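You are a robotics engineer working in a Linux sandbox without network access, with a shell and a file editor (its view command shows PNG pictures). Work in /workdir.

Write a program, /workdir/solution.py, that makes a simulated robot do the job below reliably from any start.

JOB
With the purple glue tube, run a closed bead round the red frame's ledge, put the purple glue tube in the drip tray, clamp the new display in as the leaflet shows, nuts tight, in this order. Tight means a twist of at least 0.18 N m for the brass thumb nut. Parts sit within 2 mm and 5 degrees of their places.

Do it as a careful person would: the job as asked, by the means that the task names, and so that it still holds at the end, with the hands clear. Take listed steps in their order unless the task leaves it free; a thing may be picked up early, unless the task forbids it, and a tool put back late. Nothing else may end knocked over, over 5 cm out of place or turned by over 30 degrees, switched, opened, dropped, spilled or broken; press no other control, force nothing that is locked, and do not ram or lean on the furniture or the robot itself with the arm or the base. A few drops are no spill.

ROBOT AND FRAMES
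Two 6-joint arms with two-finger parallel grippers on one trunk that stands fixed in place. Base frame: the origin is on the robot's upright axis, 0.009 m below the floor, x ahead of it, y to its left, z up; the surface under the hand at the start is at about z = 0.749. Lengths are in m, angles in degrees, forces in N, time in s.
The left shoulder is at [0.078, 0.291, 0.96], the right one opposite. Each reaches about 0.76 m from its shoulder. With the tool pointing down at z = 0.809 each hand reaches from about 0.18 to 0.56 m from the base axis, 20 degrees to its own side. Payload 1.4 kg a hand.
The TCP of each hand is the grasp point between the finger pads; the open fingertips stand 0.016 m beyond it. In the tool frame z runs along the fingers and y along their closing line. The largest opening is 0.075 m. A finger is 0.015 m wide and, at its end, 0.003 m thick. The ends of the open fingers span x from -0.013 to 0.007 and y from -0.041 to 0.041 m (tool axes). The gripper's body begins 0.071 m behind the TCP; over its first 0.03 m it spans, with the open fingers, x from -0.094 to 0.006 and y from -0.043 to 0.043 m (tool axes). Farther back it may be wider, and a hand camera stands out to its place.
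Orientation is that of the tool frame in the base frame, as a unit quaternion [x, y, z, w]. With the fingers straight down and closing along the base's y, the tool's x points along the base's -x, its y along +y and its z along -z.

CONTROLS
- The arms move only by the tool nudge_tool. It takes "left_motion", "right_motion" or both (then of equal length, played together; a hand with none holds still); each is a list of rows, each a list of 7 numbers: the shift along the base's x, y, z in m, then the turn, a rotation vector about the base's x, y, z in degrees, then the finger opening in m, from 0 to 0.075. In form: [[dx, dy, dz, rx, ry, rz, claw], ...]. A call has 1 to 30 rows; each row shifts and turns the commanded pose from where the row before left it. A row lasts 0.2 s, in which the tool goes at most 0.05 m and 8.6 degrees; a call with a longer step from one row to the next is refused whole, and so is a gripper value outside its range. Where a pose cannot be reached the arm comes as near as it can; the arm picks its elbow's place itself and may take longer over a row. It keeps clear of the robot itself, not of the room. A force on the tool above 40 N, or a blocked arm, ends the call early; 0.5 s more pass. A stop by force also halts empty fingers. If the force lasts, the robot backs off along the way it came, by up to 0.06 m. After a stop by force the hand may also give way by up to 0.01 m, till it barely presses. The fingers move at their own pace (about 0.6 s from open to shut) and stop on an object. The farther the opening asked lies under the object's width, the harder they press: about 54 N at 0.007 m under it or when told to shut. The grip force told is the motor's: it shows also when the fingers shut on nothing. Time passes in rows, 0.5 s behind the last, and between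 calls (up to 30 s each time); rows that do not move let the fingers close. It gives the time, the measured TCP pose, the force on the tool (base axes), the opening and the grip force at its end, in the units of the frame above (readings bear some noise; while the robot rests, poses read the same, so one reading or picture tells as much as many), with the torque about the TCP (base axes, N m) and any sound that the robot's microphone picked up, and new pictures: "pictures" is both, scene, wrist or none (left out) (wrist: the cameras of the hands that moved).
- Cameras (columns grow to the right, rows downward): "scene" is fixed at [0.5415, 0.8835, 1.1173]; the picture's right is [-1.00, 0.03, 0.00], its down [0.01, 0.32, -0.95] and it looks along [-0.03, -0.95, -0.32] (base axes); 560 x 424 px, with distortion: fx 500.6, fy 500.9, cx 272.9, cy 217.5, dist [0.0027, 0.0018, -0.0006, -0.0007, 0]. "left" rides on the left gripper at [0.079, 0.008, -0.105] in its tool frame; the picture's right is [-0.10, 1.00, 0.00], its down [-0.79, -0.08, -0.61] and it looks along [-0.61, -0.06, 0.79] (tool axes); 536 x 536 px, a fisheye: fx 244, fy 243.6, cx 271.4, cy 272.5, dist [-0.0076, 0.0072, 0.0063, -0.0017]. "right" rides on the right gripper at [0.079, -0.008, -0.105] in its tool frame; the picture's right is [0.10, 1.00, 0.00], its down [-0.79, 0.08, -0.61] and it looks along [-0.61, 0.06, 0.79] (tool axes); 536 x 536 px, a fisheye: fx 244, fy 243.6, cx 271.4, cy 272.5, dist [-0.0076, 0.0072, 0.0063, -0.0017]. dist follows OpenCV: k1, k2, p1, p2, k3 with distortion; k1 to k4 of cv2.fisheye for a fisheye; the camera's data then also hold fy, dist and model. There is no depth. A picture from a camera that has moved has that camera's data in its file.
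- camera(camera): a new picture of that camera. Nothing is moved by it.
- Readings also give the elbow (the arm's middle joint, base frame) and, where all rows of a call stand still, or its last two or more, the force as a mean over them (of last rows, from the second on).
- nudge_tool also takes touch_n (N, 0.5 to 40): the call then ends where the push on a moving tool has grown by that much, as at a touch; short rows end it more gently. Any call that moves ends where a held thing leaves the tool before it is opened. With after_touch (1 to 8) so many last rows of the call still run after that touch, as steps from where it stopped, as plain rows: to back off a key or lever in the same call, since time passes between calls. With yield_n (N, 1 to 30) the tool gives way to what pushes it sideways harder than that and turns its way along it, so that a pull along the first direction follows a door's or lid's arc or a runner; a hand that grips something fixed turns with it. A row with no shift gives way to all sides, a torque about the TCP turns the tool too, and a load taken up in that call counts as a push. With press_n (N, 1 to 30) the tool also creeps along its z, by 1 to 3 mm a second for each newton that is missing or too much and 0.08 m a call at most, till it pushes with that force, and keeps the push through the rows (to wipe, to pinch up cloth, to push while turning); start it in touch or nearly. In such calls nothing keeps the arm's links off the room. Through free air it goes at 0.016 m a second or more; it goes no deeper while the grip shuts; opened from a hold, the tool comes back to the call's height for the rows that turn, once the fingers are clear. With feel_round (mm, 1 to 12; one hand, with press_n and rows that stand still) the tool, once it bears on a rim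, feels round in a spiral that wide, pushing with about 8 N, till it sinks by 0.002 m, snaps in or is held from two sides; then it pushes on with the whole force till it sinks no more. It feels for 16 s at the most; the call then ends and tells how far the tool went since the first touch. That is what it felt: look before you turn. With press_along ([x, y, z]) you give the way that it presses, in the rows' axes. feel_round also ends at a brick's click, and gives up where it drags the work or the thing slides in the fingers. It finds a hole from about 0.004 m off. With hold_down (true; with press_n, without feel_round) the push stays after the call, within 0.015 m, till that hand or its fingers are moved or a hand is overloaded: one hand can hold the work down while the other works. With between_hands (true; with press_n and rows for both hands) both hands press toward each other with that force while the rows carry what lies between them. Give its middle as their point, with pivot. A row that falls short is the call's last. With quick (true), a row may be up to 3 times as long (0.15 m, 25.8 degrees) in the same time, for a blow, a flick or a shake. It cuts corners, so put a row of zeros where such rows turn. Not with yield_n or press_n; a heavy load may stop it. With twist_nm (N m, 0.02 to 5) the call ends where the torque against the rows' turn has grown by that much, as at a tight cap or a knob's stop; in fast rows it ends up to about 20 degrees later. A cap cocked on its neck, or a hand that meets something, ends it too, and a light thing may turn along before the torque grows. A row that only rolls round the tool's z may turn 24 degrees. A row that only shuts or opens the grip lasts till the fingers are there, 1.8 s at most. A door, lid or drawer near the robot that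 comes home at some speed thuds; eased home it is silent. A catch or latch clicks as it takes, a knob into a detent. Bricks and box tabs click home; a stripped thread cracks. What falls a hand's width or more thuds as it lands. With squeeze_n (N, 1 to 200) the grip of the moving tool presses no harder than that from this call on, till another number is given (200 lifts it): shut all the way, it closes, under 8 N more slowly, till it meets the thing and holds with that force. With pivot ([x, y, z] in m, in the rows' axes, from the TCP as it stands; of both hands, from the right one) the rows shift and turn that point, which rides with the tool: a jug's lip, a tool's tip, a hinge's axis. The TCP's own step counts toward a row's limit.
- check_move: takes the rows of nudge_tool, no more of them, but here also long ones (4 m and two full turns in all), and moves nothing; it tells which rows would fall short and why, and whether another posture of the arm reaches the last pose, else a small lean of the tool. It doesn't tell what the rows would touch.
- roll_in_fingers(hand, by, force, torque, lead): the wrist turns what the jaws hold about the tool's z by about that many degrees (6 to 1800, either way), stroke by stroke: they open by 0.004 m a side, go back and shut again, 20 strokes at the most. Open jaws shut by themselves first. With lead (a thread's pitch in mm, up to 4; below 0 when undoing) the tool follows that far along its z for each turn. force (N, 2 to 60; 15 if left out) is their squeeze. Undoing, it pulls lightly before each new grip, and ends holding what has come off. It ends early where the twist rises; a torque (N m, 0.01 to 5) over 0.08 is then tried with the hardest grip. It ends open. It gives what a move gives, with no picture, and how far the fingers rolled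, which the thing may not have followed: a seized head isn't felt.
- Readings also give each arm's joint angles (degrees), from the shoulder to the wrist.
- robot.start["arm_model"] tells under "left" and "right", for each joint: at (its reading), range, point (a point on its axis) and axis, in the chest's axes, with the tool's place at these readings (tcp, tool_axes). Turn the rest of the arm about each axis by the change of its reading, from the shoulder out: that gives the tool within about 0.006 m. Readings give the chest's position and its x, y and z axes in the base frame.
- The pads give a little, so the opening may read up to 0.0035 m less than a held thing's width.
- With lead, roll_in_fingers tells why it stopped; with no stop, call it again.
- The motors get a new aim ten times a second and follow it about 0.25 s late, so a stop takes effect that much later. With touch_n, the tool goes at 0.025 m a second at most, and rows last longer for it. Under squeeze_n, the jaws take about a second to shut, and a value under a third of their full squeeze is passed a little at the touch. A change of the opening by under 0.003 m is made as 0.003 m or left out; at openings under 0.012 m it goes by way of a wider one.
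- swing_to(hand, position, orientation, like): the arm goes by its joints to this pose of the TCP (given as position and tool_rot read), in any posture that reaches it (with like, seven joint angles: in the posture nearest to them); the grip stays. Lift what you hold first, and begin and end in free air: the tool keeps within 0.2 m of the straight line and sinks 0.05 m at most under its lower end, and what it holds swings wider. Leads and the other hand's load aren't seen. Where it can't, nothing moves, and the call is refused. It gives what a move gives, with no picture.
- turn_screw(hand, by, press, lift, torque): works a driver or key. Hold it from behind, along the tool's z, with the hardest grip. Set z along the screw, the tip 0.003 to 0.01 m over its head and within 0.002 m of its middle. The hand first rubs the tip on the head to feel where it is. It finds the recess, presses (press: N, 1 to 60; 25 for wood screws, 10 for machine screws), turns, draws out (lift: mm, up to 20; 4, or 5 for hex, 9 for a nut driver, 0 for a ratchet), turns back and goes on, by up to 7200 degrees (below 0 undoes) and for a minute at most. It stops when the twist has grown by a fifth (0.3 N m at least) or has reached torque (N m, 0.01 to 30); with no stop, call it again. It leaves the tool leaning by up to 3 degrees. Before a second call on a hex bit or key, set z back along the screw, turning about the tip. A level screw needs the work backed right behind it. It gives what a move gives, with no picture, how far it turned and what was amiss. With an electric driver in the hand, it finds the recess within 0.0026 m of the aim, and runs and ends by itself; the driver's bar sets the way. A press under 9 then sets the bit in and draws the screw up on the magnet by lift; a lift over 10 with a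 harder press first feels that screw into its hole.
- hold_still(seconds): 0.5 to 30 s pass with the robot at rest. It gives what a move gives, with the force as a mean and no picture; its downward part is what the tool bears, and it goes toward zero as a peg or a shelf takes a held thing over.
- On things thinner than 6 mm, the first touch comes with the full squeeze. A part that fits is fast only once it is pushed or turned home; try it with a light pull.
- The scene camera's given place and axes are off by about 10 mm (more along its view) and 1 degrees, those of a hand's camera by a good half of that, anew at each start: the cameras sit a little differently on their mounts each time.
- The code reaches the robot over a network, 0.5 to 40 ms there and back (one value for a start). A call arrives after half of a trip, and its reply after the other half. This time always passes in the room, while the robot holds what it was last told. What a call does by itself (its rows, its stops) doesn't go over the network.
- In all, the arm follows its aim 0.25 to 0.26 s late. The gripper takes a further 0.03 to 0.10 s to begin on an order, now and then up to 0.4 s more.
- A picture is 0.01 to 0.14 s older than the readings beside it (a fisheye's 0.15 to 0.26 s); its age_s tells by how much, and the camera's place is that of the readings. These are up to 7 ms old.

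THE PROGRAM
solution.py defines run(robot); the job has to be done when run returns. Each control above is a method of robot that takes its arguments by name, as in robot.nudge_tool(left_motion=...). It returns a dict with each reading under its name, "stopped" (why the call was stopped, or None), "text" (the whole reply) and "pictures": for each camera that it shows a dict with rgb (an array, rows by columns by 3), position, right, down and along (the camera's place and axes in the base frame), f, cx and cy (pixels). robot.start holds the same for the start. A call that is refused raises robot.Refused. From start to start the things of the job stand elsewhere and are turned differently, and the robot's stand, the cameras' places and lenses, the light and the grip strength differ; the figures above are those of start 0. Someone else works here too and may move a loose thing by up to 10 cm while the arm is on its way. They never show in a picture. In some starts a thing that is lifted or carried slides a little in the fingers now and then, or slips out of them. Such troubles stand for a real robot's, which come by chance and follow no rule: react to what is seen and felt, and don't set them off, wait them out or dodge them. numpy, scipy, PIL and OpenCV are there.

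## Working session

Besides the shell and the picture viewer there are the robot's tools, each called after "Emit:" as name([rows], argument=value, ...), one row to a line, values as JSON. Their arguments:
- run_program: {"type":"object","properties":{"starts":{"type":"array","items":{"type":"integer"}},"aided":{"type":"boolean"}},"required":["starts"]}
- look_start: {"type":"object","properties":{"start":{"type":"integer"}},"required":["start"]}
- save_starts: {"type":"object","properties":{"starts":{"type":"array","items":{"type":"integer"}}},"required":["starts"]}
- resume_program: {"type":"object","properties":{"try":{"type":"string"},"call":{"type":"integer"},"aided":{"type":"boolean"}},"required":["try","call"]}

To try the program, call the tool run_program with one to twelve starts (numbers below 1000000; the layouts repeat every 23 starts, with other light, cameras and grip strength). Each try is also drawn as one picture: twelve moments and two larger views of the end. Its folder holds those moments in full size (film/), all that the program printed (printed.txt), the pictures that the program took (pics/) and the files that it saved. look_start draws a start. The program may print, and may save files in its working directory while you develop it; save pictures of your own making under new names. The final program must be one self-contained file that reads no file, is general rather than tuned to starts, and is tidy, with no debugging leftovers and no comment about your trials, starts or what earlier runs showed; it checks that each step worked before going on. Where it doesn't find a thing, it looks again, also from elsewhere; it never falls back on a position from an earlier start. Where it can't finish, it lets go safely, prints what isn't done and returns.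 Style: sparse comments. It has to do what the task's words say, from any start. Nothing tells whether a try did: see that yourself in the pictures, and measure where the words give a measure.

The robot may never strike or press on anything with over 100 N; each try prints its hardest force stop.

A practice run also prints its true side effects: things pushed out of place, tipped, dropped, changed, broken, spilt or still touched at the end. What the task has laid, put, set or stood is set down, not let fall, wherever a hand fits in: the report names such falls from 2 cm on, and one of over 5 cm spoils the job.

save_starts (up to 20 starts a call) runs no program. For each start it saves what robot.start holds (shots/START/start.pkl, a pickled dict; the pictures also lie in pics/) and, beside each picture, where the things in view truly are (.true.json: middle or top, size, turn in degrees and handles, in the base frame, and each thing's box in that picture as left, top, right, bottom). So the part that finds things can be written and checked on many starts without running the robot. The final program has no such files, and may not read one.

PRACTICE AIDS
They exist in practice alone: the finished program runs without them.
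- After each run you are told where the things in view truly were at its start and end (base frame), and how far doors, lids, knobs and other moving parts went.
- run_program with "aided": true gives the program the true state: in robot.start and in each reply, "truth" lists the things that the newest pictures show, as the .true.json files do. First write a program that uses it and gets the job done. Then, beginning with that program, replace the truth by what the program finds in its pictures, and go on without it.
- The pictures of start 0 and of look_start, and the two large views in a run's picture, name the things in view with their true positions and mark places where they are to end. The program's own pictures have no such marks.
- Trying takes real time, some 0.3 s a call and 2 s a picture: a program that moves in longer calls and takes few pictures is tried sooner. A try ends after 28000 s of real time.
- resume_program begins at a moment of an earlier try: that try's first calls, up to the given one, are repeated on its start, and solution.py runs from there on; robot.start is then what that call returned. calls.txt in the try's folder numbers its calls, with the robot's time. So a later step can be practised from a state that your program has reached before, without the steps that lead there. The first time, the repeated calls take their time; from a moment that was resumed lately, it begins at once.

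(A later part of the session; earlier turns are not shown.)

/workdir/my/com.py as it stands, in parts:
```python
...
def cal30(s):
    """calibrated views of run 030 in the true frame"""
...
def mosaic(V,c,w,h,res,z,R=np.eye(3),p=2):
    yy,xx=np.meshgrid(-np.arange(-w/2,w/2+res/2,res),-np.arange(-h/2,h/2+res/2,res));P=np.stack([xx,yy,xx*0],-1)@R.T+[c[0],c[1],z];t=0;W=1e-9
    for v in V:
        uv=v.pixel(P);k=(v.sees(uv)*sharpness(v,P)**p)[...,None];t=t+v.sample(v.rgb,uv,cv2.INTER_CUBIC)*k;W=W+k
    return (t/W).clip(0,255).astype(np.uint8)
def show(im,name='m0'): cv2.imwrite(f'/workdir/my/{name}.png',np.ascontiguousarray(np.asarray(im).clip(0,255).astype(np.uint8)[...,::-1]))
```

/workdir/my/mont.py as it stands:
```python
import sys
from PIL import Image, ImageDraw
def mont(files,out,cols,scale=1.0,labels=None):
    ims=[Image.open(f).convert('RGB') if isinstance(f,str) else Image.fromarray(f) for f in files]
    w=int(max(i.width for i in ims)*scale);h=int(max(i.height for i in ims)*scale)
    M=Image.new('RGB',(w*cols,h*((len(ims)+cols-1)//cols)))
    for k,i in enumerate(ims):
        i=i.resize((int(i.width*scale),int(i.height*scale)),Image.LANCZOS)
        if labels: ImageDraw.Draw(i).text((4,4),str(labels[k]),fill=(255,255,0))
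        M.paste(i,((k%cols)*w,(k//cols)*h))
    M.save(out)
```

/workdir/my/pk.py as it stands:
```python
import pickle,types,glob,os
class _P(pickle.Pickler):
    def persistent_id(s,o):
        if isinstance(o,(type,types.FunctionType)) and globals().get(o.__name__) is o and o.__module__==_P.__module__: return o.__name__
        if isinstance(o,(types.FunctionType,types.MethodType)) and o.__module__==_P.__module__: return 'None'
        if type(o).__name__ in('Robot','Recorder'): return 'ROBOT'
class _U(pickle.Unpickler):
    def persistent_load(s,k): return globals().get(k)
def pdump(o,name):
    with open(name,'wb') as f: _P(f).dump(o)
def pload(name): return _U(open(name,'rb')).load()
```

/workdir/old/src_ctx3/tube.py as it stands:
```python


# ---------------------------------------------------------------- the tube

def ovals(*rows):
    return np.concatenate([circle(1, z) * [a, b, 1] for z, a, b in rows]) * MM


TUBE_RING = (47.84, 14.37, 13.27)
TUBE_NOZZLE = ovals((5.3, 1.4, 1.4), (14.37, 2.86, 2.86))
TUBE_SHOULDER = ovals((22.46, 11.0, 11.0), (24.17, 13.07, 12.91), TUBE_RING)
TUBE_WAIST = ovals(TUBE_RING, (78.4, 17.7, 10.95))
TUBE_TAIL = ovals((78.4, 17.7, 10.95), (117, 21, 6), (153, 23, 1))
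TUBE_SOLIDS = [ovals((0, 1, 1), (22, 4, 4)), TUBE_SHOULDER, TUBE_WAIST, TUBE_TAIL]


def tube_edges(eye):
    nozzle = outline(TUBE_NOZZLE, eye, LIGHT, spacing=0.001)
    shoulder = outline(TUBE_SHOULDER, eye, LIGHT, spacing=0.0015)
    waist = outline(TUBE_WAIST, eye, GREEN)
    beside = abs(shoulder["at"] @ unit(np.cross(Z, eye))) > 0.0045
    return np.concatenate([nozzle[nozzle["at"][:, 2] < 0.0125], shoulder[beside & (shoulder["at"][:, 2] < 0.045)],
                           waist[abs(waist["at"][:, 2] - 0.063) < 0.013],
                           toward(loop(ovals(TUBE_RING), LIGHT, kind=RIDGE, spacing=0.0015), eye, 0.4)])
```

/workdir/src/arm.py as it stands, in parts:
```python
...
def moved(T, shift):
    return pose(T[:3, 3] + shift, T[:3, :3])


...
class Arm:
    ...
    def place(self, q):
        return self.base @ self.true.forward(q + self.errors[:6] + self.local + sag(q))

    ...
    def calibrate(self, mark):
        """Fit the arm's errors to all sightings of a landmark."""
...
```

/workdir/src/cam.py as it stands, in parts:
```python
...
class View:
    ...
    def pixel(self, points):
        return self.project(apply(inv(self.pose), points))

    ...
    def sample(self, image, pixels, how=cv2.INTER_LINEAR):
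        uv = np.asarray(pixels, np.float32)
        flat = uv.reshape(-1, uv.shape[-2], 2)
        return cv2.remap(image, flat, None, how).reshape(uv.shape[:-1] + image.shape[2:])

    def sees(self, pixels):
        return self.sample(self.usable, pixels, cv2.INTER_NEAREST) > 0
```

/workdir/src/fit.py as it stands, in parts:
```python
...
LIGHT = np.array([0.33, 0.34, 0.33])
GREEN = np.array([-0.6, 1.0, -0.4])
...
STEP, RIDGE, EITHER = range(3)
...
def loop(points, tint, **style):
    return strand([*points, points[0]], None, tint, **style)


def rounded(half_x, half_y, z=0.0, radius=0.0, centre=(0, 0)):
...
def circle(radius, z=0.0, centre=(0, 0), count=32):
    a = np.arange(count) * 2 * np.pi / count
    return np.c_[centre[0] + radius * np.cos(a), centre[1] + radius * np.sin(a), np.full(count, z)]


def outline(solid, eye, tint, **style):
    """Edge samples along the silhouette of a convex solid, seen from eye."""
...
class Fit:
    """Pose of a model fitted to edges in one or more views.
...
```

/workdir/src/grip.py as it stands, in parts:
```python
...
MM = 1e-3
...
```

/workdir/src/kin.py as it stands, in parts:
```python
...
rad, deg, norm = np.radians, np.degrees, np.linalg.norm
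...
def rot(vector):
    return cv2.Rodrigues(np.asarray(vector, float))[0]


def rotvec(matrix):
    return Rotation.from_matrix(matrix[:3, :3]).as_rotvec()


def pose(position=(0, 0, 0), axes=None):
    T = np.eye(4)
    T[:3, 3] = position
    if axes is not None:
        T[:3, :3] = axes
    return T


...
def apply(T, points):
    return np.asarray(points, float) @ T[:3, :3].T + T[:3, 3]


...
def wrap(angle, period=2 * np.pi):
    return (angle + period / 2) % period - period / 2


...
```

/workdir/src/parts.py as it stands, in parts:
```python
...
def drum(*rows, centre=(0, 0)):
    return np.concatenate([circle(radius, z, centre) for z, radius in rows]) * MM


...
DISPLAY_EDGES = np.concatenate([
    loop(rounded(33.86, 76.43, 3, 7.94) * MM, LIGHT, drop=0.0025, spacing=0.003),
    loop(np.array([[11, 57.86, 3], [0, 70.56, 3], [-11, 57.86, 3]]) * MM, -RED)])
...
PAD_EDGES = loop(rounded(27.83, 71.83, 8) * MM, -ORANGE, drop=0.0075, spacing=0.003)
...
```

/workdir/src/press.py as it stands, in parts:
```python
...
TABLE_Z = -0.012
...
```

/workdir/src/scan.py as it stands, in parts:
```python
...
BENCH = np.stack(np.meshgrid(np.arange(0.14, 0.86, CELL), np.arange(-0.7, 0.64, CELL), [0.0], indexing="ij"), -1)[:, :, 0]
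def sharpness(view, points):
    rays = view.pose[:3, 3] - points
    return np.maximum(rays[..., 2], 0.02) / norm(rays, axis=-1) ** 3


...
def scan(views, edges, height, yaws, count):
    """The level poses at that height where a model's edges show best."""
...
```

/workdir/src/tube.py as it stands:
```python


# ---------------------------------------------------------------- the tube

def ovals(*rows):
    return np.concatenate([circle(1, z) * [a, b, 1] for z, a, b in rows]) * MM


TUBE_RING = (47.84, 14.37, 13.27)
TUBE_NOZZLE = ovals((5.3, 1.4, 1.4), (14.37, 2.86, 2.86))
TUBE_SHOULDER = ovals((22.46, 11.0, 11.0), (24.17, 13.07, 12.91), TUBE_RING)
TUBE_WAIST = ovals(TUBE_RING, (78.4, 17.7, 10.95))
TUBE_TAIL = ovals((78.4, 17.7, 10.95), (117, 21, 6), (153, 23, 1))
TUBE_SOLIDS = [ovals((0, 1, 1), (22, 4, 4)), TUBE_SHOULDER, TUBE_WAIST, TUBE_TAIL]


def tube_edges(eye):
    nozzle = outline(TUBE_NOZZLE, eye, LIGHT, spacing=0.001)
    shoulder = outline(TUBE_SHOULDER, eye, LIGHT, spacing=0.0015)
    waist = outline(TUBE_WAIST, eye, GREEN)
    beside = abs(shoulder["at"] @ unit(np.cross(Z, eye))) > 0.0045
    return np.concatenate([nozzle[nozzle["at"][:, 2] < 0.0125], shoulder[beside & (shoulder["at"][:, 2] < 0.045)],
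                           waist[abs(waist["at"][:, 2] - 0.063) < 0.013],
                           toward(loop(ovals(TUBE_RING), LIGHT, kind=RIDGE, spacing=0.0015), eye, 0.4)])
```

View /workdir/my/m0.png

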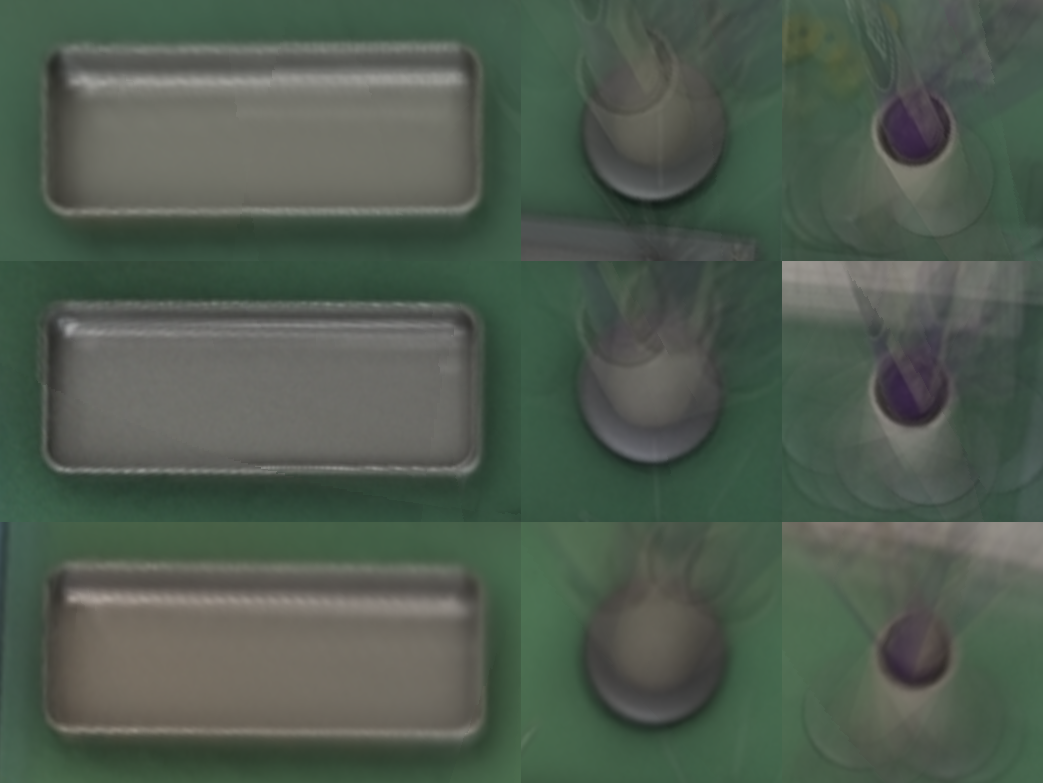

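```bash
cd /workdir; cat >> src/parts.py <<'E'


TRAY_EDGES = loop(rounded(109.8, 42.3, 17, 12) * MM, np.array([-0.7, 0.85, -0.5]), spacing=0.005)
STAND_FOOT = drum((0, 35), (4, 35))
STAND_CUP = drum((5, 19.5), (62, 19.5))


def stand_edges(eye):
    cup = outline(STAND_CUP, eye, GREEN, spacing=0.003)
    return np.concatenate([outline(STAND_FOOT, eye, GREEN, spacing=0.003), cup[abs(cup["at"][:, 2] - 0.045) < 0.016],
                           loop(circle(0.017, 0.062), LIGHT, spacing=0.003)])
E
cat >> src/scan.py <<'E'


def nearest(views, T, size, count=6):
    """The views that show most of a thing at T, and largest."""
    points = apply(T, circle(size, 0.01, count=8))
    worth = [(view.sees(view.pixel(points)) * sharpness(view, points) ** 0.5).sum() for view in views]
    return [views[k] for k in np.argsort(worth)[:-count - 1:-1]]
E
cat > my/t47.py <<'E'
from com import *
import time
K={'drip tray':(TRAY_EDGES,0,180,.05),'new display':(DISPLAY_EDGES,.012,360,.05),'rubber press pad':(PAD_EDGES,.012,180,.05),'clear press plate':(plate_edges,.012,180,.06),'glue stand':(stand_edges,0,1,.03),'nut':(nut_edges,0,1,.01)}
for s in range(12):
    V,tr,nuts,press,A=cal30(s);z=press[2,3]+TABLE_Z;out=[];t0=time.time()
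    for n,(E,h,per,size) in K.items():
        scan.last.clear();S=scan(V,E,z+h,rad(np.arange(0,per,5)),8 if n=='nut' else 3);o=[]
        for T,sc in zip(S,scan.last):
            f=Fit(nearest(V,T,size),E,T,(6,6,8,6,6,4),(6,4,2))
            d=min(norm(f.pose[:2,3]-t['centre'][:2]) for t in (nuts if n=='nut' else [tr[n]]))
            o.append(('*' if d<.006 else '')+f'{sc*100:.0f}/{f.support*100:.0f}')
        out.append(' '.join(o[:2] if n!='nut' else o[:6]))
    print(s,' | '.join(out),round(time.time()-t0))
E
cd my; python3 t47.py
```

```text
0 *80/89 62/73 | *88/89 *75/75 | *85/76 66/61 | *87/85 67/44 | *66/52 53/12 | *84/68 *83/78 *76/82 *75/51 63/27 57/19 3
1 *83/91 65/70 | *83/93 *72/78 | *82/84 67/56 | *86/88 67/43 | *70/46 55/18 | *84/73 *83/85 *83/81 *82/75 61/23 57/11 3
2 *81/92 64/40 | *89/82 *79/67 | *92/79 *90/78 | *74/75 69/43 | *66/46 52/15 | *86/80 *82/70 *81/61 *81/66 63/30 58/17 3
3 *81/93 64/71 | *88/83 *77/70 | *88/85 73/76 | *75/82 70/32 | *67/59 46/12 | *87/71 *84/69 *81/63 *81/69 62/20 61/30 3
4 *83/86 63/62 | *90/87 *79/76 | *91/72 72/49 | *77/73 69/38 | *67/46 63/22 | *87/76 *85/63 *85/79 *80/77 62/31 61/12 3
5 *73/81 60/52 | *89/92 *76/80 | *87/81 *78/81 | *74/82 67/42 | *71/58 45/29 | *85/78 *85/77 *83/68 *82/68 62/20 60/27 3
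6 *86/81 67/60 | *89/75 *77/61 | *87/83 *79/83 | *83/76 70/45 | *72/39 56/21 | *89/69 *85/75 *83/60 *76/53 62/29 62/17 3
7 *79/76 *63/75 | *88/75 *76/67 | *87/72 72/57 | *80/72 66/44 | *70/48 52/17 | *88/78 *88/75 *81/65 *78/65 65/26 57/17 3
8 *76/68 61/67 | *87/73 *75/63 | *85/64 *80/65 | *73/71 69/39 | *65/53 46/20 | *86/67 *83/69 *83/73 *80/65 62/31 60/21 3
9 *80/76 68/48 | *88/80 *78/67 | *89/83 *82/83 | *84/84 70/43 | *66/40 50/14 | *86/78 *86/78 *85/84 *83/65 63/23 56/34 3
10 *79/49 61/40 | *90/66 *78/55 | *91/54 74/51 | *81/81 73/32 | *61/48 49/17 | *85/72 *85/69 *83/71 *83/70 64/18 63/30 3
11 *81/77 63/62 | *83/82 *72/74 | *82/91 65/60 | *82/66 66/41 | *74/40 47/12 | *85/81 *82/65 *79/75 *68/54 64/29 59/27 3
```

```bash
cd /workdir; cat >> src/scan.py <<'E'


def relief(views, table):
    """Points above the bench that hide its surface in nearly every view."""
    step, corner = 0.005, np.array([0.1, -1.0])
    ground = np.stack(np.meshgrid(*(start + np.arange(n) * step for start, n in zip(corner, (200, 360))), [table], indexing="ij"), -1)[:, :, 0]
    tones = []
    for view in views:
        uv = view.pixel(ground)
        tone = np.log(view.sample(cv2.blur(view.rgb, (2, 2)), uv) + 25)
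        tones.append(np.ma.array(tone, mask=np.repeat(~view.sees(uv)[..., None], 3, 2)))
    tones = np.ma.stack(tones)
    for _ in range(2):
        tones -= np.ma.median((tones - tones.mean(0)).reshape(len(views), -1, 3)[:, ::7], 1)[:, None, None]
    tones -= np.ma.median(tones, 0)
    odd = (abs(tones.mean(3)) / 0.3 + tones.std(3) / 0.12 > 1).astype(np.float32).filled(np.nan)
    points = BENCH[::3, ::3, None] + Z * (table + np.arange(0.04, 0.16, 0.012))[:, None]
    votes = []
    for view, hidden in zip(views, odd):
        eye = view.pose[:3, 3]
        foot = eye[:2] + (points - eye)[..., :2] * (eye[2] - table) / np.maximum(eye[2] - points[..., 2:], 1e-3)
        votes.append(ndimage.map_coordinates(hidden, np.moveaxis(foot - corner, -1, 0) / step, order=0, cval=np.nan))
    count = np.isfinite(votes).sum(0)
    return points[(count >= 3) & (np.nansum(votes, 0) >= 0.75 * count)]
E
cat > my/t48.py <<'E'
from com import *
import time
R=[]
for s in (0,3,4,7,8,10):
    V,tr,nuts,press,A=cal30(s);z=press[2,3]+TABLE_Z;t0=time.time()
    P=relief(V,z);print(len(P),time.time()-t0)
    im=mosaic(V,(.5,0),1.4,.72,.0025,z)
    for p in P[np.argsort(P[:,2])]:
        h=(p[2]-z)/.16;cv2.circle(im,(int((.7-p[1])/.0025),int((.86-p[0])/.0025)),1,(int(255*h),int(255*(1-h)),255),-1)
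    R.append(im)
show(np.vstack([np.hstack(R[i:i+2]) for i in (0,2,4)]))
E
cd my; python3 t48.py
```

```text
3237 0.8013095855712891
2048 0.7340335845947266
4134 0.7435910701751709
2897 0.7419455051422119
2741 0.7650907039642334
2876 0.7321963310241699
```

View /workdir/my/m0.png

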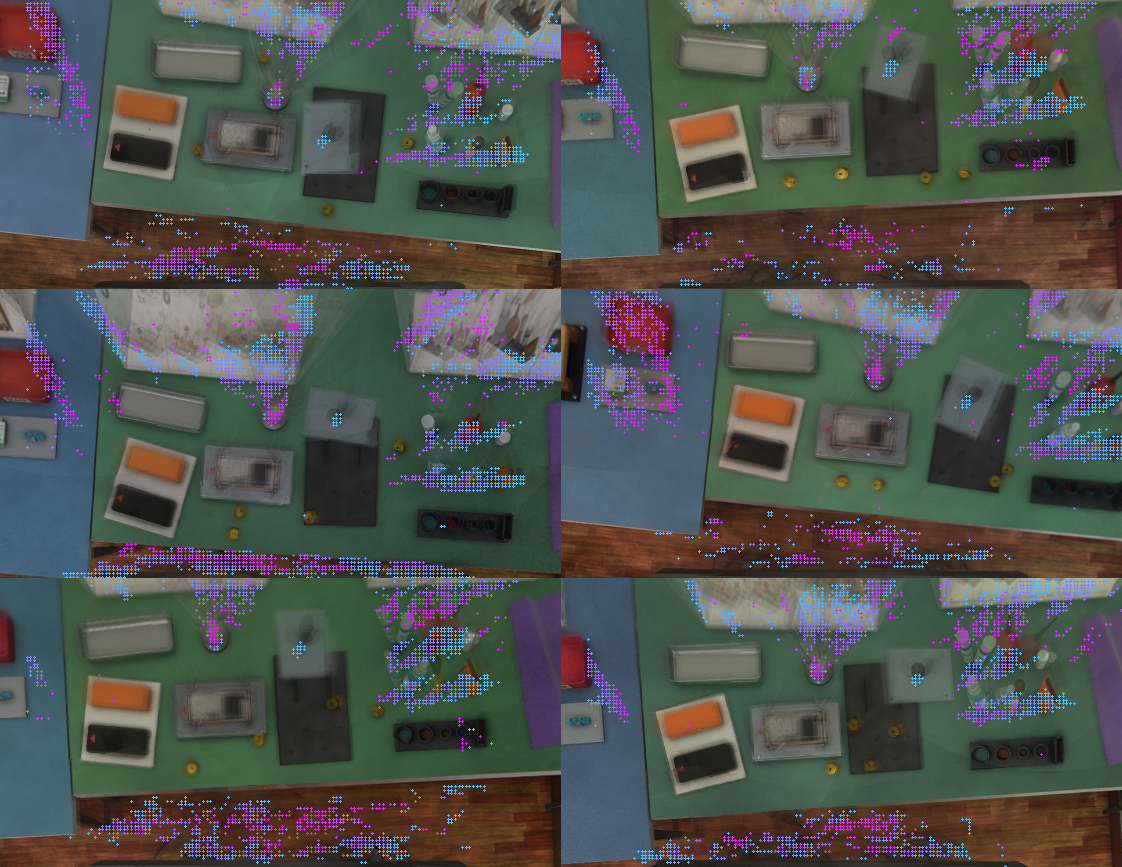

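```bash
cd /workdir; python3 - <<'E'
s=open('src/scan.py').read()
s=s[:s.index('def relief')]+'''def relief(views, table):
    """Points above the bench that look alike from all sides, and unlike the bench behind them."""
    def tones(points):
        seen = [np.ma.array(np.log(view.sample(view.rgb, uv) + 25), mask=np.repeat(~view.sees(uv)[..., None], 3, -1))
                for view in views for uv in [view.pixel(points)]]
        return np.ma.stack(seen)

    flat = tones(BENCH[::3, ::3] + Z * table).reshape(len(views), -1, 3)
    cast = np.ma.median(flat - np.ma.median(flat, 0), 1)[:, None]
    bench = np.ma.median((flat - cast).reshape(-1, 3), 0)
    below = np.ma.median(flat - cast, 0)
    found = []
    for height in np.arange(0.035, 0.13, 0.012):
        points = BENCH[::3, ::3] + Z * (table + height)
        layer = tones(points).reshape(flat.shape) - cast
        usual = np.ma.median(layer, 0)
        alike = ((layer - usual).std(2) < 0.07).mean(0) > 0.8
        own = ((usual - bench).std(1) > 0.11) & (usual.std(1) > 0.15)
        found.append(points.reshape(-1, 3)[(alike & own & (layer.count(0)[:, 0] >= 3)).filled(False)])
    return np.concatenate(found)
'''
open('src/scan.py','w').write(s)
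E
cd my; python3 t48.py
```

```text
4520 0.7121310234069824
1922 0.6996419429779053
3884 0.6941046714782715
6052 0.6873941421508789
3528 0.6906085014343262
531 0.7111432552337646
```

```bash
cd /workdir; python3 - <<'E'
s=open('src/scan.py').read()
s=s[:s.index('def relief')]+'''def relief(views, table):
    """Points over the mat that show one vivid colour of their own from all sides."""
    grid = BENCH[::3, ::3]

    def tones(height):
        pixels = [view.pixel(grid + Z * (table + height)) for view in views]
        return np.ma.stack([np.ma.array(np.log(view.sample(view.rgb, uv) + 25), mask=np.dstack([~view.sees(uv)] * 3))
                            for view, uv in zip(views, pixels)])

    flat = tones(0)
    cast = np.ma.median(flat - np.ma.median(flat, 0), (1, 2), keepdims=True)
    ground = np.ma.median(flat - cast, 0)
    mat = ndimage.binary_opening((ground[..., 1] - ground[..., ::2].max(2) > 0.08).filled(False))
    green = np.ma.median(ground[mat], 0)
    mat = cv2.fillConvexPoly(mat.astype(np.uint8), cv2.convexHull(np.argwhere(mat.T)), 1)
    mat = ndimage.binary_erosion(mat, iterations=6, border_value=1)
    found = []
    for height in np.arange(0.035, 0.13, 0.012):
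        layer = tones(height) - cast
        usual = np.ma.median(layer, 0)
        alike = (((layer - usual).std(3) < 0.09).mean(0) > 0.7) & (layer.count(0)[..., 0] >= 3)
        own = ((usual - green).std(2) > 0.11) & (usual.std(2) > 0.15)
        found.append(grid[mat & (alike & own).filled(False)] + Z * (table + height))
    return np.concatenate(found)
'''
open('src/scan.py','w').write(s)
E
cd my; python3 t48.py
```

```text
722 0.7410540580749512
428 0.7019002437591553
893 0.711005687713623
610 0.7046935558319092
608 0.6970767974853516
352 0.7162768840789795
```

View /workdir/my/m0.png

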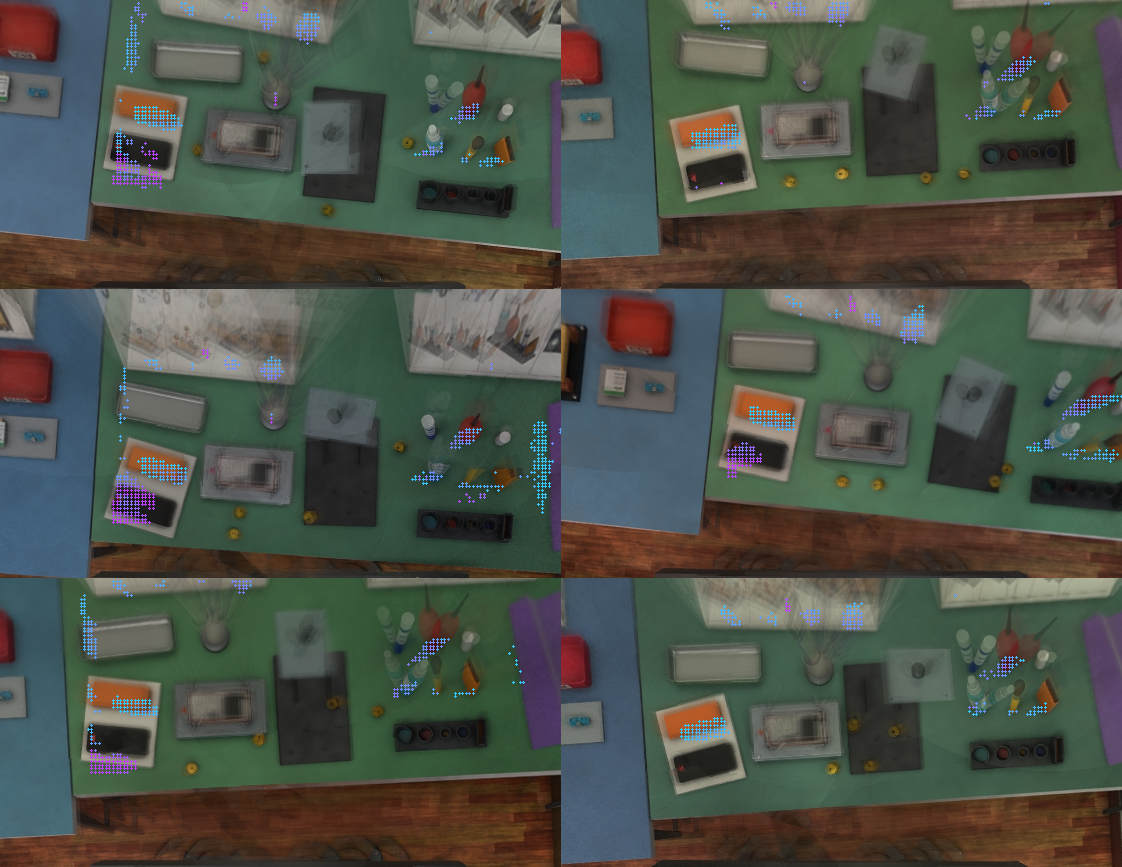

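```bash
cd /workdir; sed -i 's/for height in np.arange(0.035, 0.13, 0.012):/for height in (0.03, 0.045, 0.06):/' src/scan.py; cat >> src/tube.py <<'E'


def tube_outline(eye):
    edges = outline(np.r_[TUBE_WAIST, TUBE_TAIL], eye, LIGHT, kind=EITHER, spacing=0.003)
    return edges[edges["at"][:, 2] > 0.056]
E
cat > my/t49.py <<'E'
from com import *
import time
K={'drip tray':(TRAY_EDGES,0,180,.05,.009),'new display':(DISPLAY_EDGES,.012,360,.05,.0015),'rubber press pad':(PAD_EDGES,.012,180,.05,.004),'clear press plate':(plate_edges,.012,180,.06,.0172),'glue stand':(stand_edges,0,1,.03,.031),'nut':(nut_edges,0,1,.01,.007)}
for s in range(12):
    V,tr,nuts,press,A=cal30(s);z=press[2,3]+TABLE_Z;out=[];t0=time.time()
    V=[v for v in V if v.tag=='survey']
    for a in A.values():
        a.sightings=[x for x in a.sightings if any((x[0]==v.q).all() for v in V)];a.calibrate(press)
    for v in V: v.pose=A[v.side].place(v.q)@v.H
    for n,(E,h,per,size,mid) in K.items():
        scan.last.clear();S=scan(V,E,z+h,rad(np.arange(0,per,5)),4 if n=='nut' else 1);o=[]
        for T,sc in zip(S,scan.last):
            f=Fit(nearest(V,T,size,5),E,T,(6,6,8,6,6,4) if n!='glue stand' else (6,6,2,.1,.1,1),(6,4,2))
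            d=min((apply(f.pose,Z*mid)-t['centre'] for t in (nuts if n=='nut' else [tr[n]])),key=norm)*1000
            o.append(f'{f.support*100:.0f}:{norm(d[:2]):.0f},{d[2]:.0f}')
        out.append(' '.join(o))
        if n=='glue stand':
            g=max((Fit(nearest(V,moved(f.pose,Z*.12),.02,6),tube_outline,pose(f.pose[:3,3]+Z*.012,rot(Z*a)),(2,2,2,2,2,20),(6,4,2)) for a in rad([0,45,90,135])),key=lambda f:f.count)
            out.append(f"T{g.support*100:.0f}:{wrap(deg(rotvec(g.pose)[2])-tr['purple glue tube']['yaw'],180):.0f},{deg(np.arccos(g.pose[2,2])):.0f}")
    print(s,' | '.join(out))
E
cd my; python3 t49.py
```

```text
0 95:1,1 | 95:3,-1 | 94:2,1 | 84:1,-1 | 57:2,0 | T80:-0,0 | 76:1,-2 71:1,2 75:1,-2 58:2,3
1 89:1,1 | 95:3,-0 | 87:2,0 | 95:1,1 | 53:1,2 | T77:-1,1 | 81:1,1 71:1,4 77:1,1 77:0,-0
2 78:3,1 | 75:2,-1 | 80:2,0 | 85:2,-0 | 51:2,1 | T65:-1,1 | 64:1,3 75:1,-1 76:1,0 78:1,1
3 93:3,1 | 91:1,-2 | 85:1,-1 | 82:2,-1 | 62:2,1 | T62:-6,0 | 66:0,-1 81:2,-1 57:3,-1 62:4,3
4 85:3,-0 | 82:2,1 | 93:1,2 | 65:3,0 | 44:1,2 | T61:2,1 | 74:1,0 83:1,2 78:1,0 67:2,5
5 95:3,1 | 94:2,-1 | 87:1,0 | 85:1,-1 | 61:1,1 | T71:-2,0 | 78:2,-1 70:2,0 74:1,-1 71:1,-1
6 84:2,1 | 80:3,1 | 80:3,0 | 74:4,0 | 46:1,1 | T55:1,1 | 77:4,2 79:2,1 76:1,0 56:1,2
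7 89:4,2 | 90:3,-0 | 86:4,-0 | 76:2,1 | 57:2,1 | T69:1,1 | 80:2,-1 70:2,3 72:1,0 67:2,4
8 88:3,-1 | 79:1,-3 | 90:5,-3 | 80:1,1 | 59:3,-1 | T77:2,1 | 81:1,1 76:1,4 75:1,2 70:1,1
9 85:3,-0 | 95:2,0 | 90:1,0 | 89:1,1 | 47:0,1 | T68:2,1 | 75:1,1 78:1,-1 79:1,1 77:1,0
10 65:4,2 | 82:2,1 | 72:7,-3 | 77:4,1 | 47:2,1 | T66:3,2 | 73:1,1 70:2,1 68:1,1 57:1,1
11 81:4,-1 | 90:1,-2 | 86:1,0 | 82:5,-2 | 50:3,-2 | T59:2,2 | 82:1,1 75:3,0 65:4,-1 56:6,-1
```

```bash
cd /workdir; cat my/e16.py | head -40; cd my; python3 -c "
from com import *
for r in ('022','023','024'):
    st,d,_=pload(f'/workdir/runs/{r}_start21/log.pkl')
    for k in d:
        L=[l for l in d[k]['log'] if not isinstance(l[0],str)];A=[]
        for p,l in zip(L,L[1:]):
            if abs(l[2][k+'_opening']-.029)<.002 and l[1]==0 and len(l)==4: A.append(np.r_[deg(l[0][-1]-l[3]),deg(l[3]-p[3])])
        if len(A)>3:
            A=np.array(A);print(r,k,len(A),[(np.median(A[A[:,6+j]>.3,j]).round(2),np.median(A[A[:,6+j]<-.3,j]).round(2)) for j in (1,2,3)])
" 2>/dev/null; grep -a -h "reach" ../runs/*/printed.txt | sort | uniq | cut -c1-420 | head -4
```

```text
FROM='023_start21/log.pkl'
E0=np.concatenate([BASE_EDGES,shifted(loop(rounded(27.83, 71.83, 8) * MM, -ORANGE, spacing=0.003),pose((.00037,.0013,.008),rot(Z*rad(-.17))))])
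def edges1(eye): return np.concatenate([E0,stud_edges(eye)])
def edges2(eye): return np.concatenate([E0,stud_edges(eye,.026),shifted(plate_edges(eye-Z*.016),pose(Z*.016))])
def main(g,a,b,robot):
    P=g.press[:3,3];goal=g.goal;g.edges=edges1;g.seen['right']=g.seen['right'][:4]
    h=lambda:g.held(b,plate_edges,[KNOB],(.5,.5,.5,.5,.5,.5),(3,2))
    b.creep(moved(b.tool,Z*.006));g.sight(b,True);h()
    for k in range(2): print(b.settle(moved(goal@inv(g.G),Z*.022),g.G[:3,3],within=np.array([4e-4,4e-4,1e-3]),turn=rad([.7,.7,.25])));h();g.show(b,'plate')
    b.creep(moved(goal@inv(g.G),Z*.012),.002,False);h();g.show(b,'plate')
    b.creep(moved(goal@inv(g.G),Z*-.002),.002,False);h();g.show(b,'plate')
    b.grip(.06);b.glide(moved(b.tool,Z*.06));g.sight(b);g.rel(g.find(b,plate_edges,goal,reaches=(4,3,2)));g.show(b,'plate')
    g.edges=edges2
    T=pose((0.286, -0.042, 0.738));H=pose(Z*.018,facing(rad(50),0))
    b.go(b.solve(moved(T@H,Z*.06)));T=g.find(b,nut_edges,T,(6,6,3,.5,.5,.01))
    b.glide(moved(T@H,Z*.015));T=g.find(b,nut_edges,T,(2,2,2,.5,.5,.01),(6,3,2));b.creep(moved(T@H,Z*.002));print(b.settle(T@H,within=.001))
    T=g.find(b,nut_edges,T,(2,2,2,.5,.5,.01),(6,3,2))
    b.grip(0,10,squeeze_n=12);print(b.opening,b.reply['right_finger_force'])
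    g.G=inv(b.tool)@T
    b.glide(moved(b.tool,Z*.07))
    g.G=inv(b.tool)@g.find(b,nut_edges,b.tool@g.G,(2,2,2,2,2,.01),(6,3,2));print(g.G[:3,3]*1000)
    goal=g.press@pose(STUDS[1])
    h=lambda:g.held(b,nut_edges,[NUT_SOLID],(.5,.5,.5,.5,.5,.01),(3,2))
    b.go(b.solve(moved(goal@inv(g.G),Z*.02)),speed=.5);h();b.creep(moved(goal@inv(g.G),Z*.005));h()
    print(b.settle(moved(goal@inv(g.G),Z*.002),g.G[:3,3],within=np.array([4e-4,4e-4,1e-3])));h();g.show(b,'nut')
    a.go(g.near(a,P+(-.08,.13,.06),rad(-80),35));g.sight(a,True);g.edges=None
023 right 30 [(np.float64(0.4), np.float64(-2.53)), (np.float64(0.35), np.float64(-1.61)), (np.float64(0.07), np.float64(-1.37))]
024 right 34 [(np.float64(0.71), np.float64(nan)), (np.float64(0.25), np.float64(-0.89)), (np.float64(0.59), np.float64(-1.08))]
    a.glide(moved(a.tool,Z*.04));b.look();g.sight(a);g.rel(g.find(a,DISPLAY_EDGES,goal,reaches=(4,3,2)));g.show(a,'new dis','red fr')
    s.G=inv(a.tool)@s.find(a,edges,a.tool@s.G,spread,reaches,v);s.rel(a.tool@s.G)
STOP None ["right hand out of reach, approached as far as the arm can: row 1 (row 1: the arm would meet the robot's body; short by 0.004 m and 0.0 degrees)"]
STOP None ["right hand out of reach, approached as far as the arm can: row 1 (row 1: the arm would meet the robot's body; short by 0.004 m and 1.0 degrees)"]
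```

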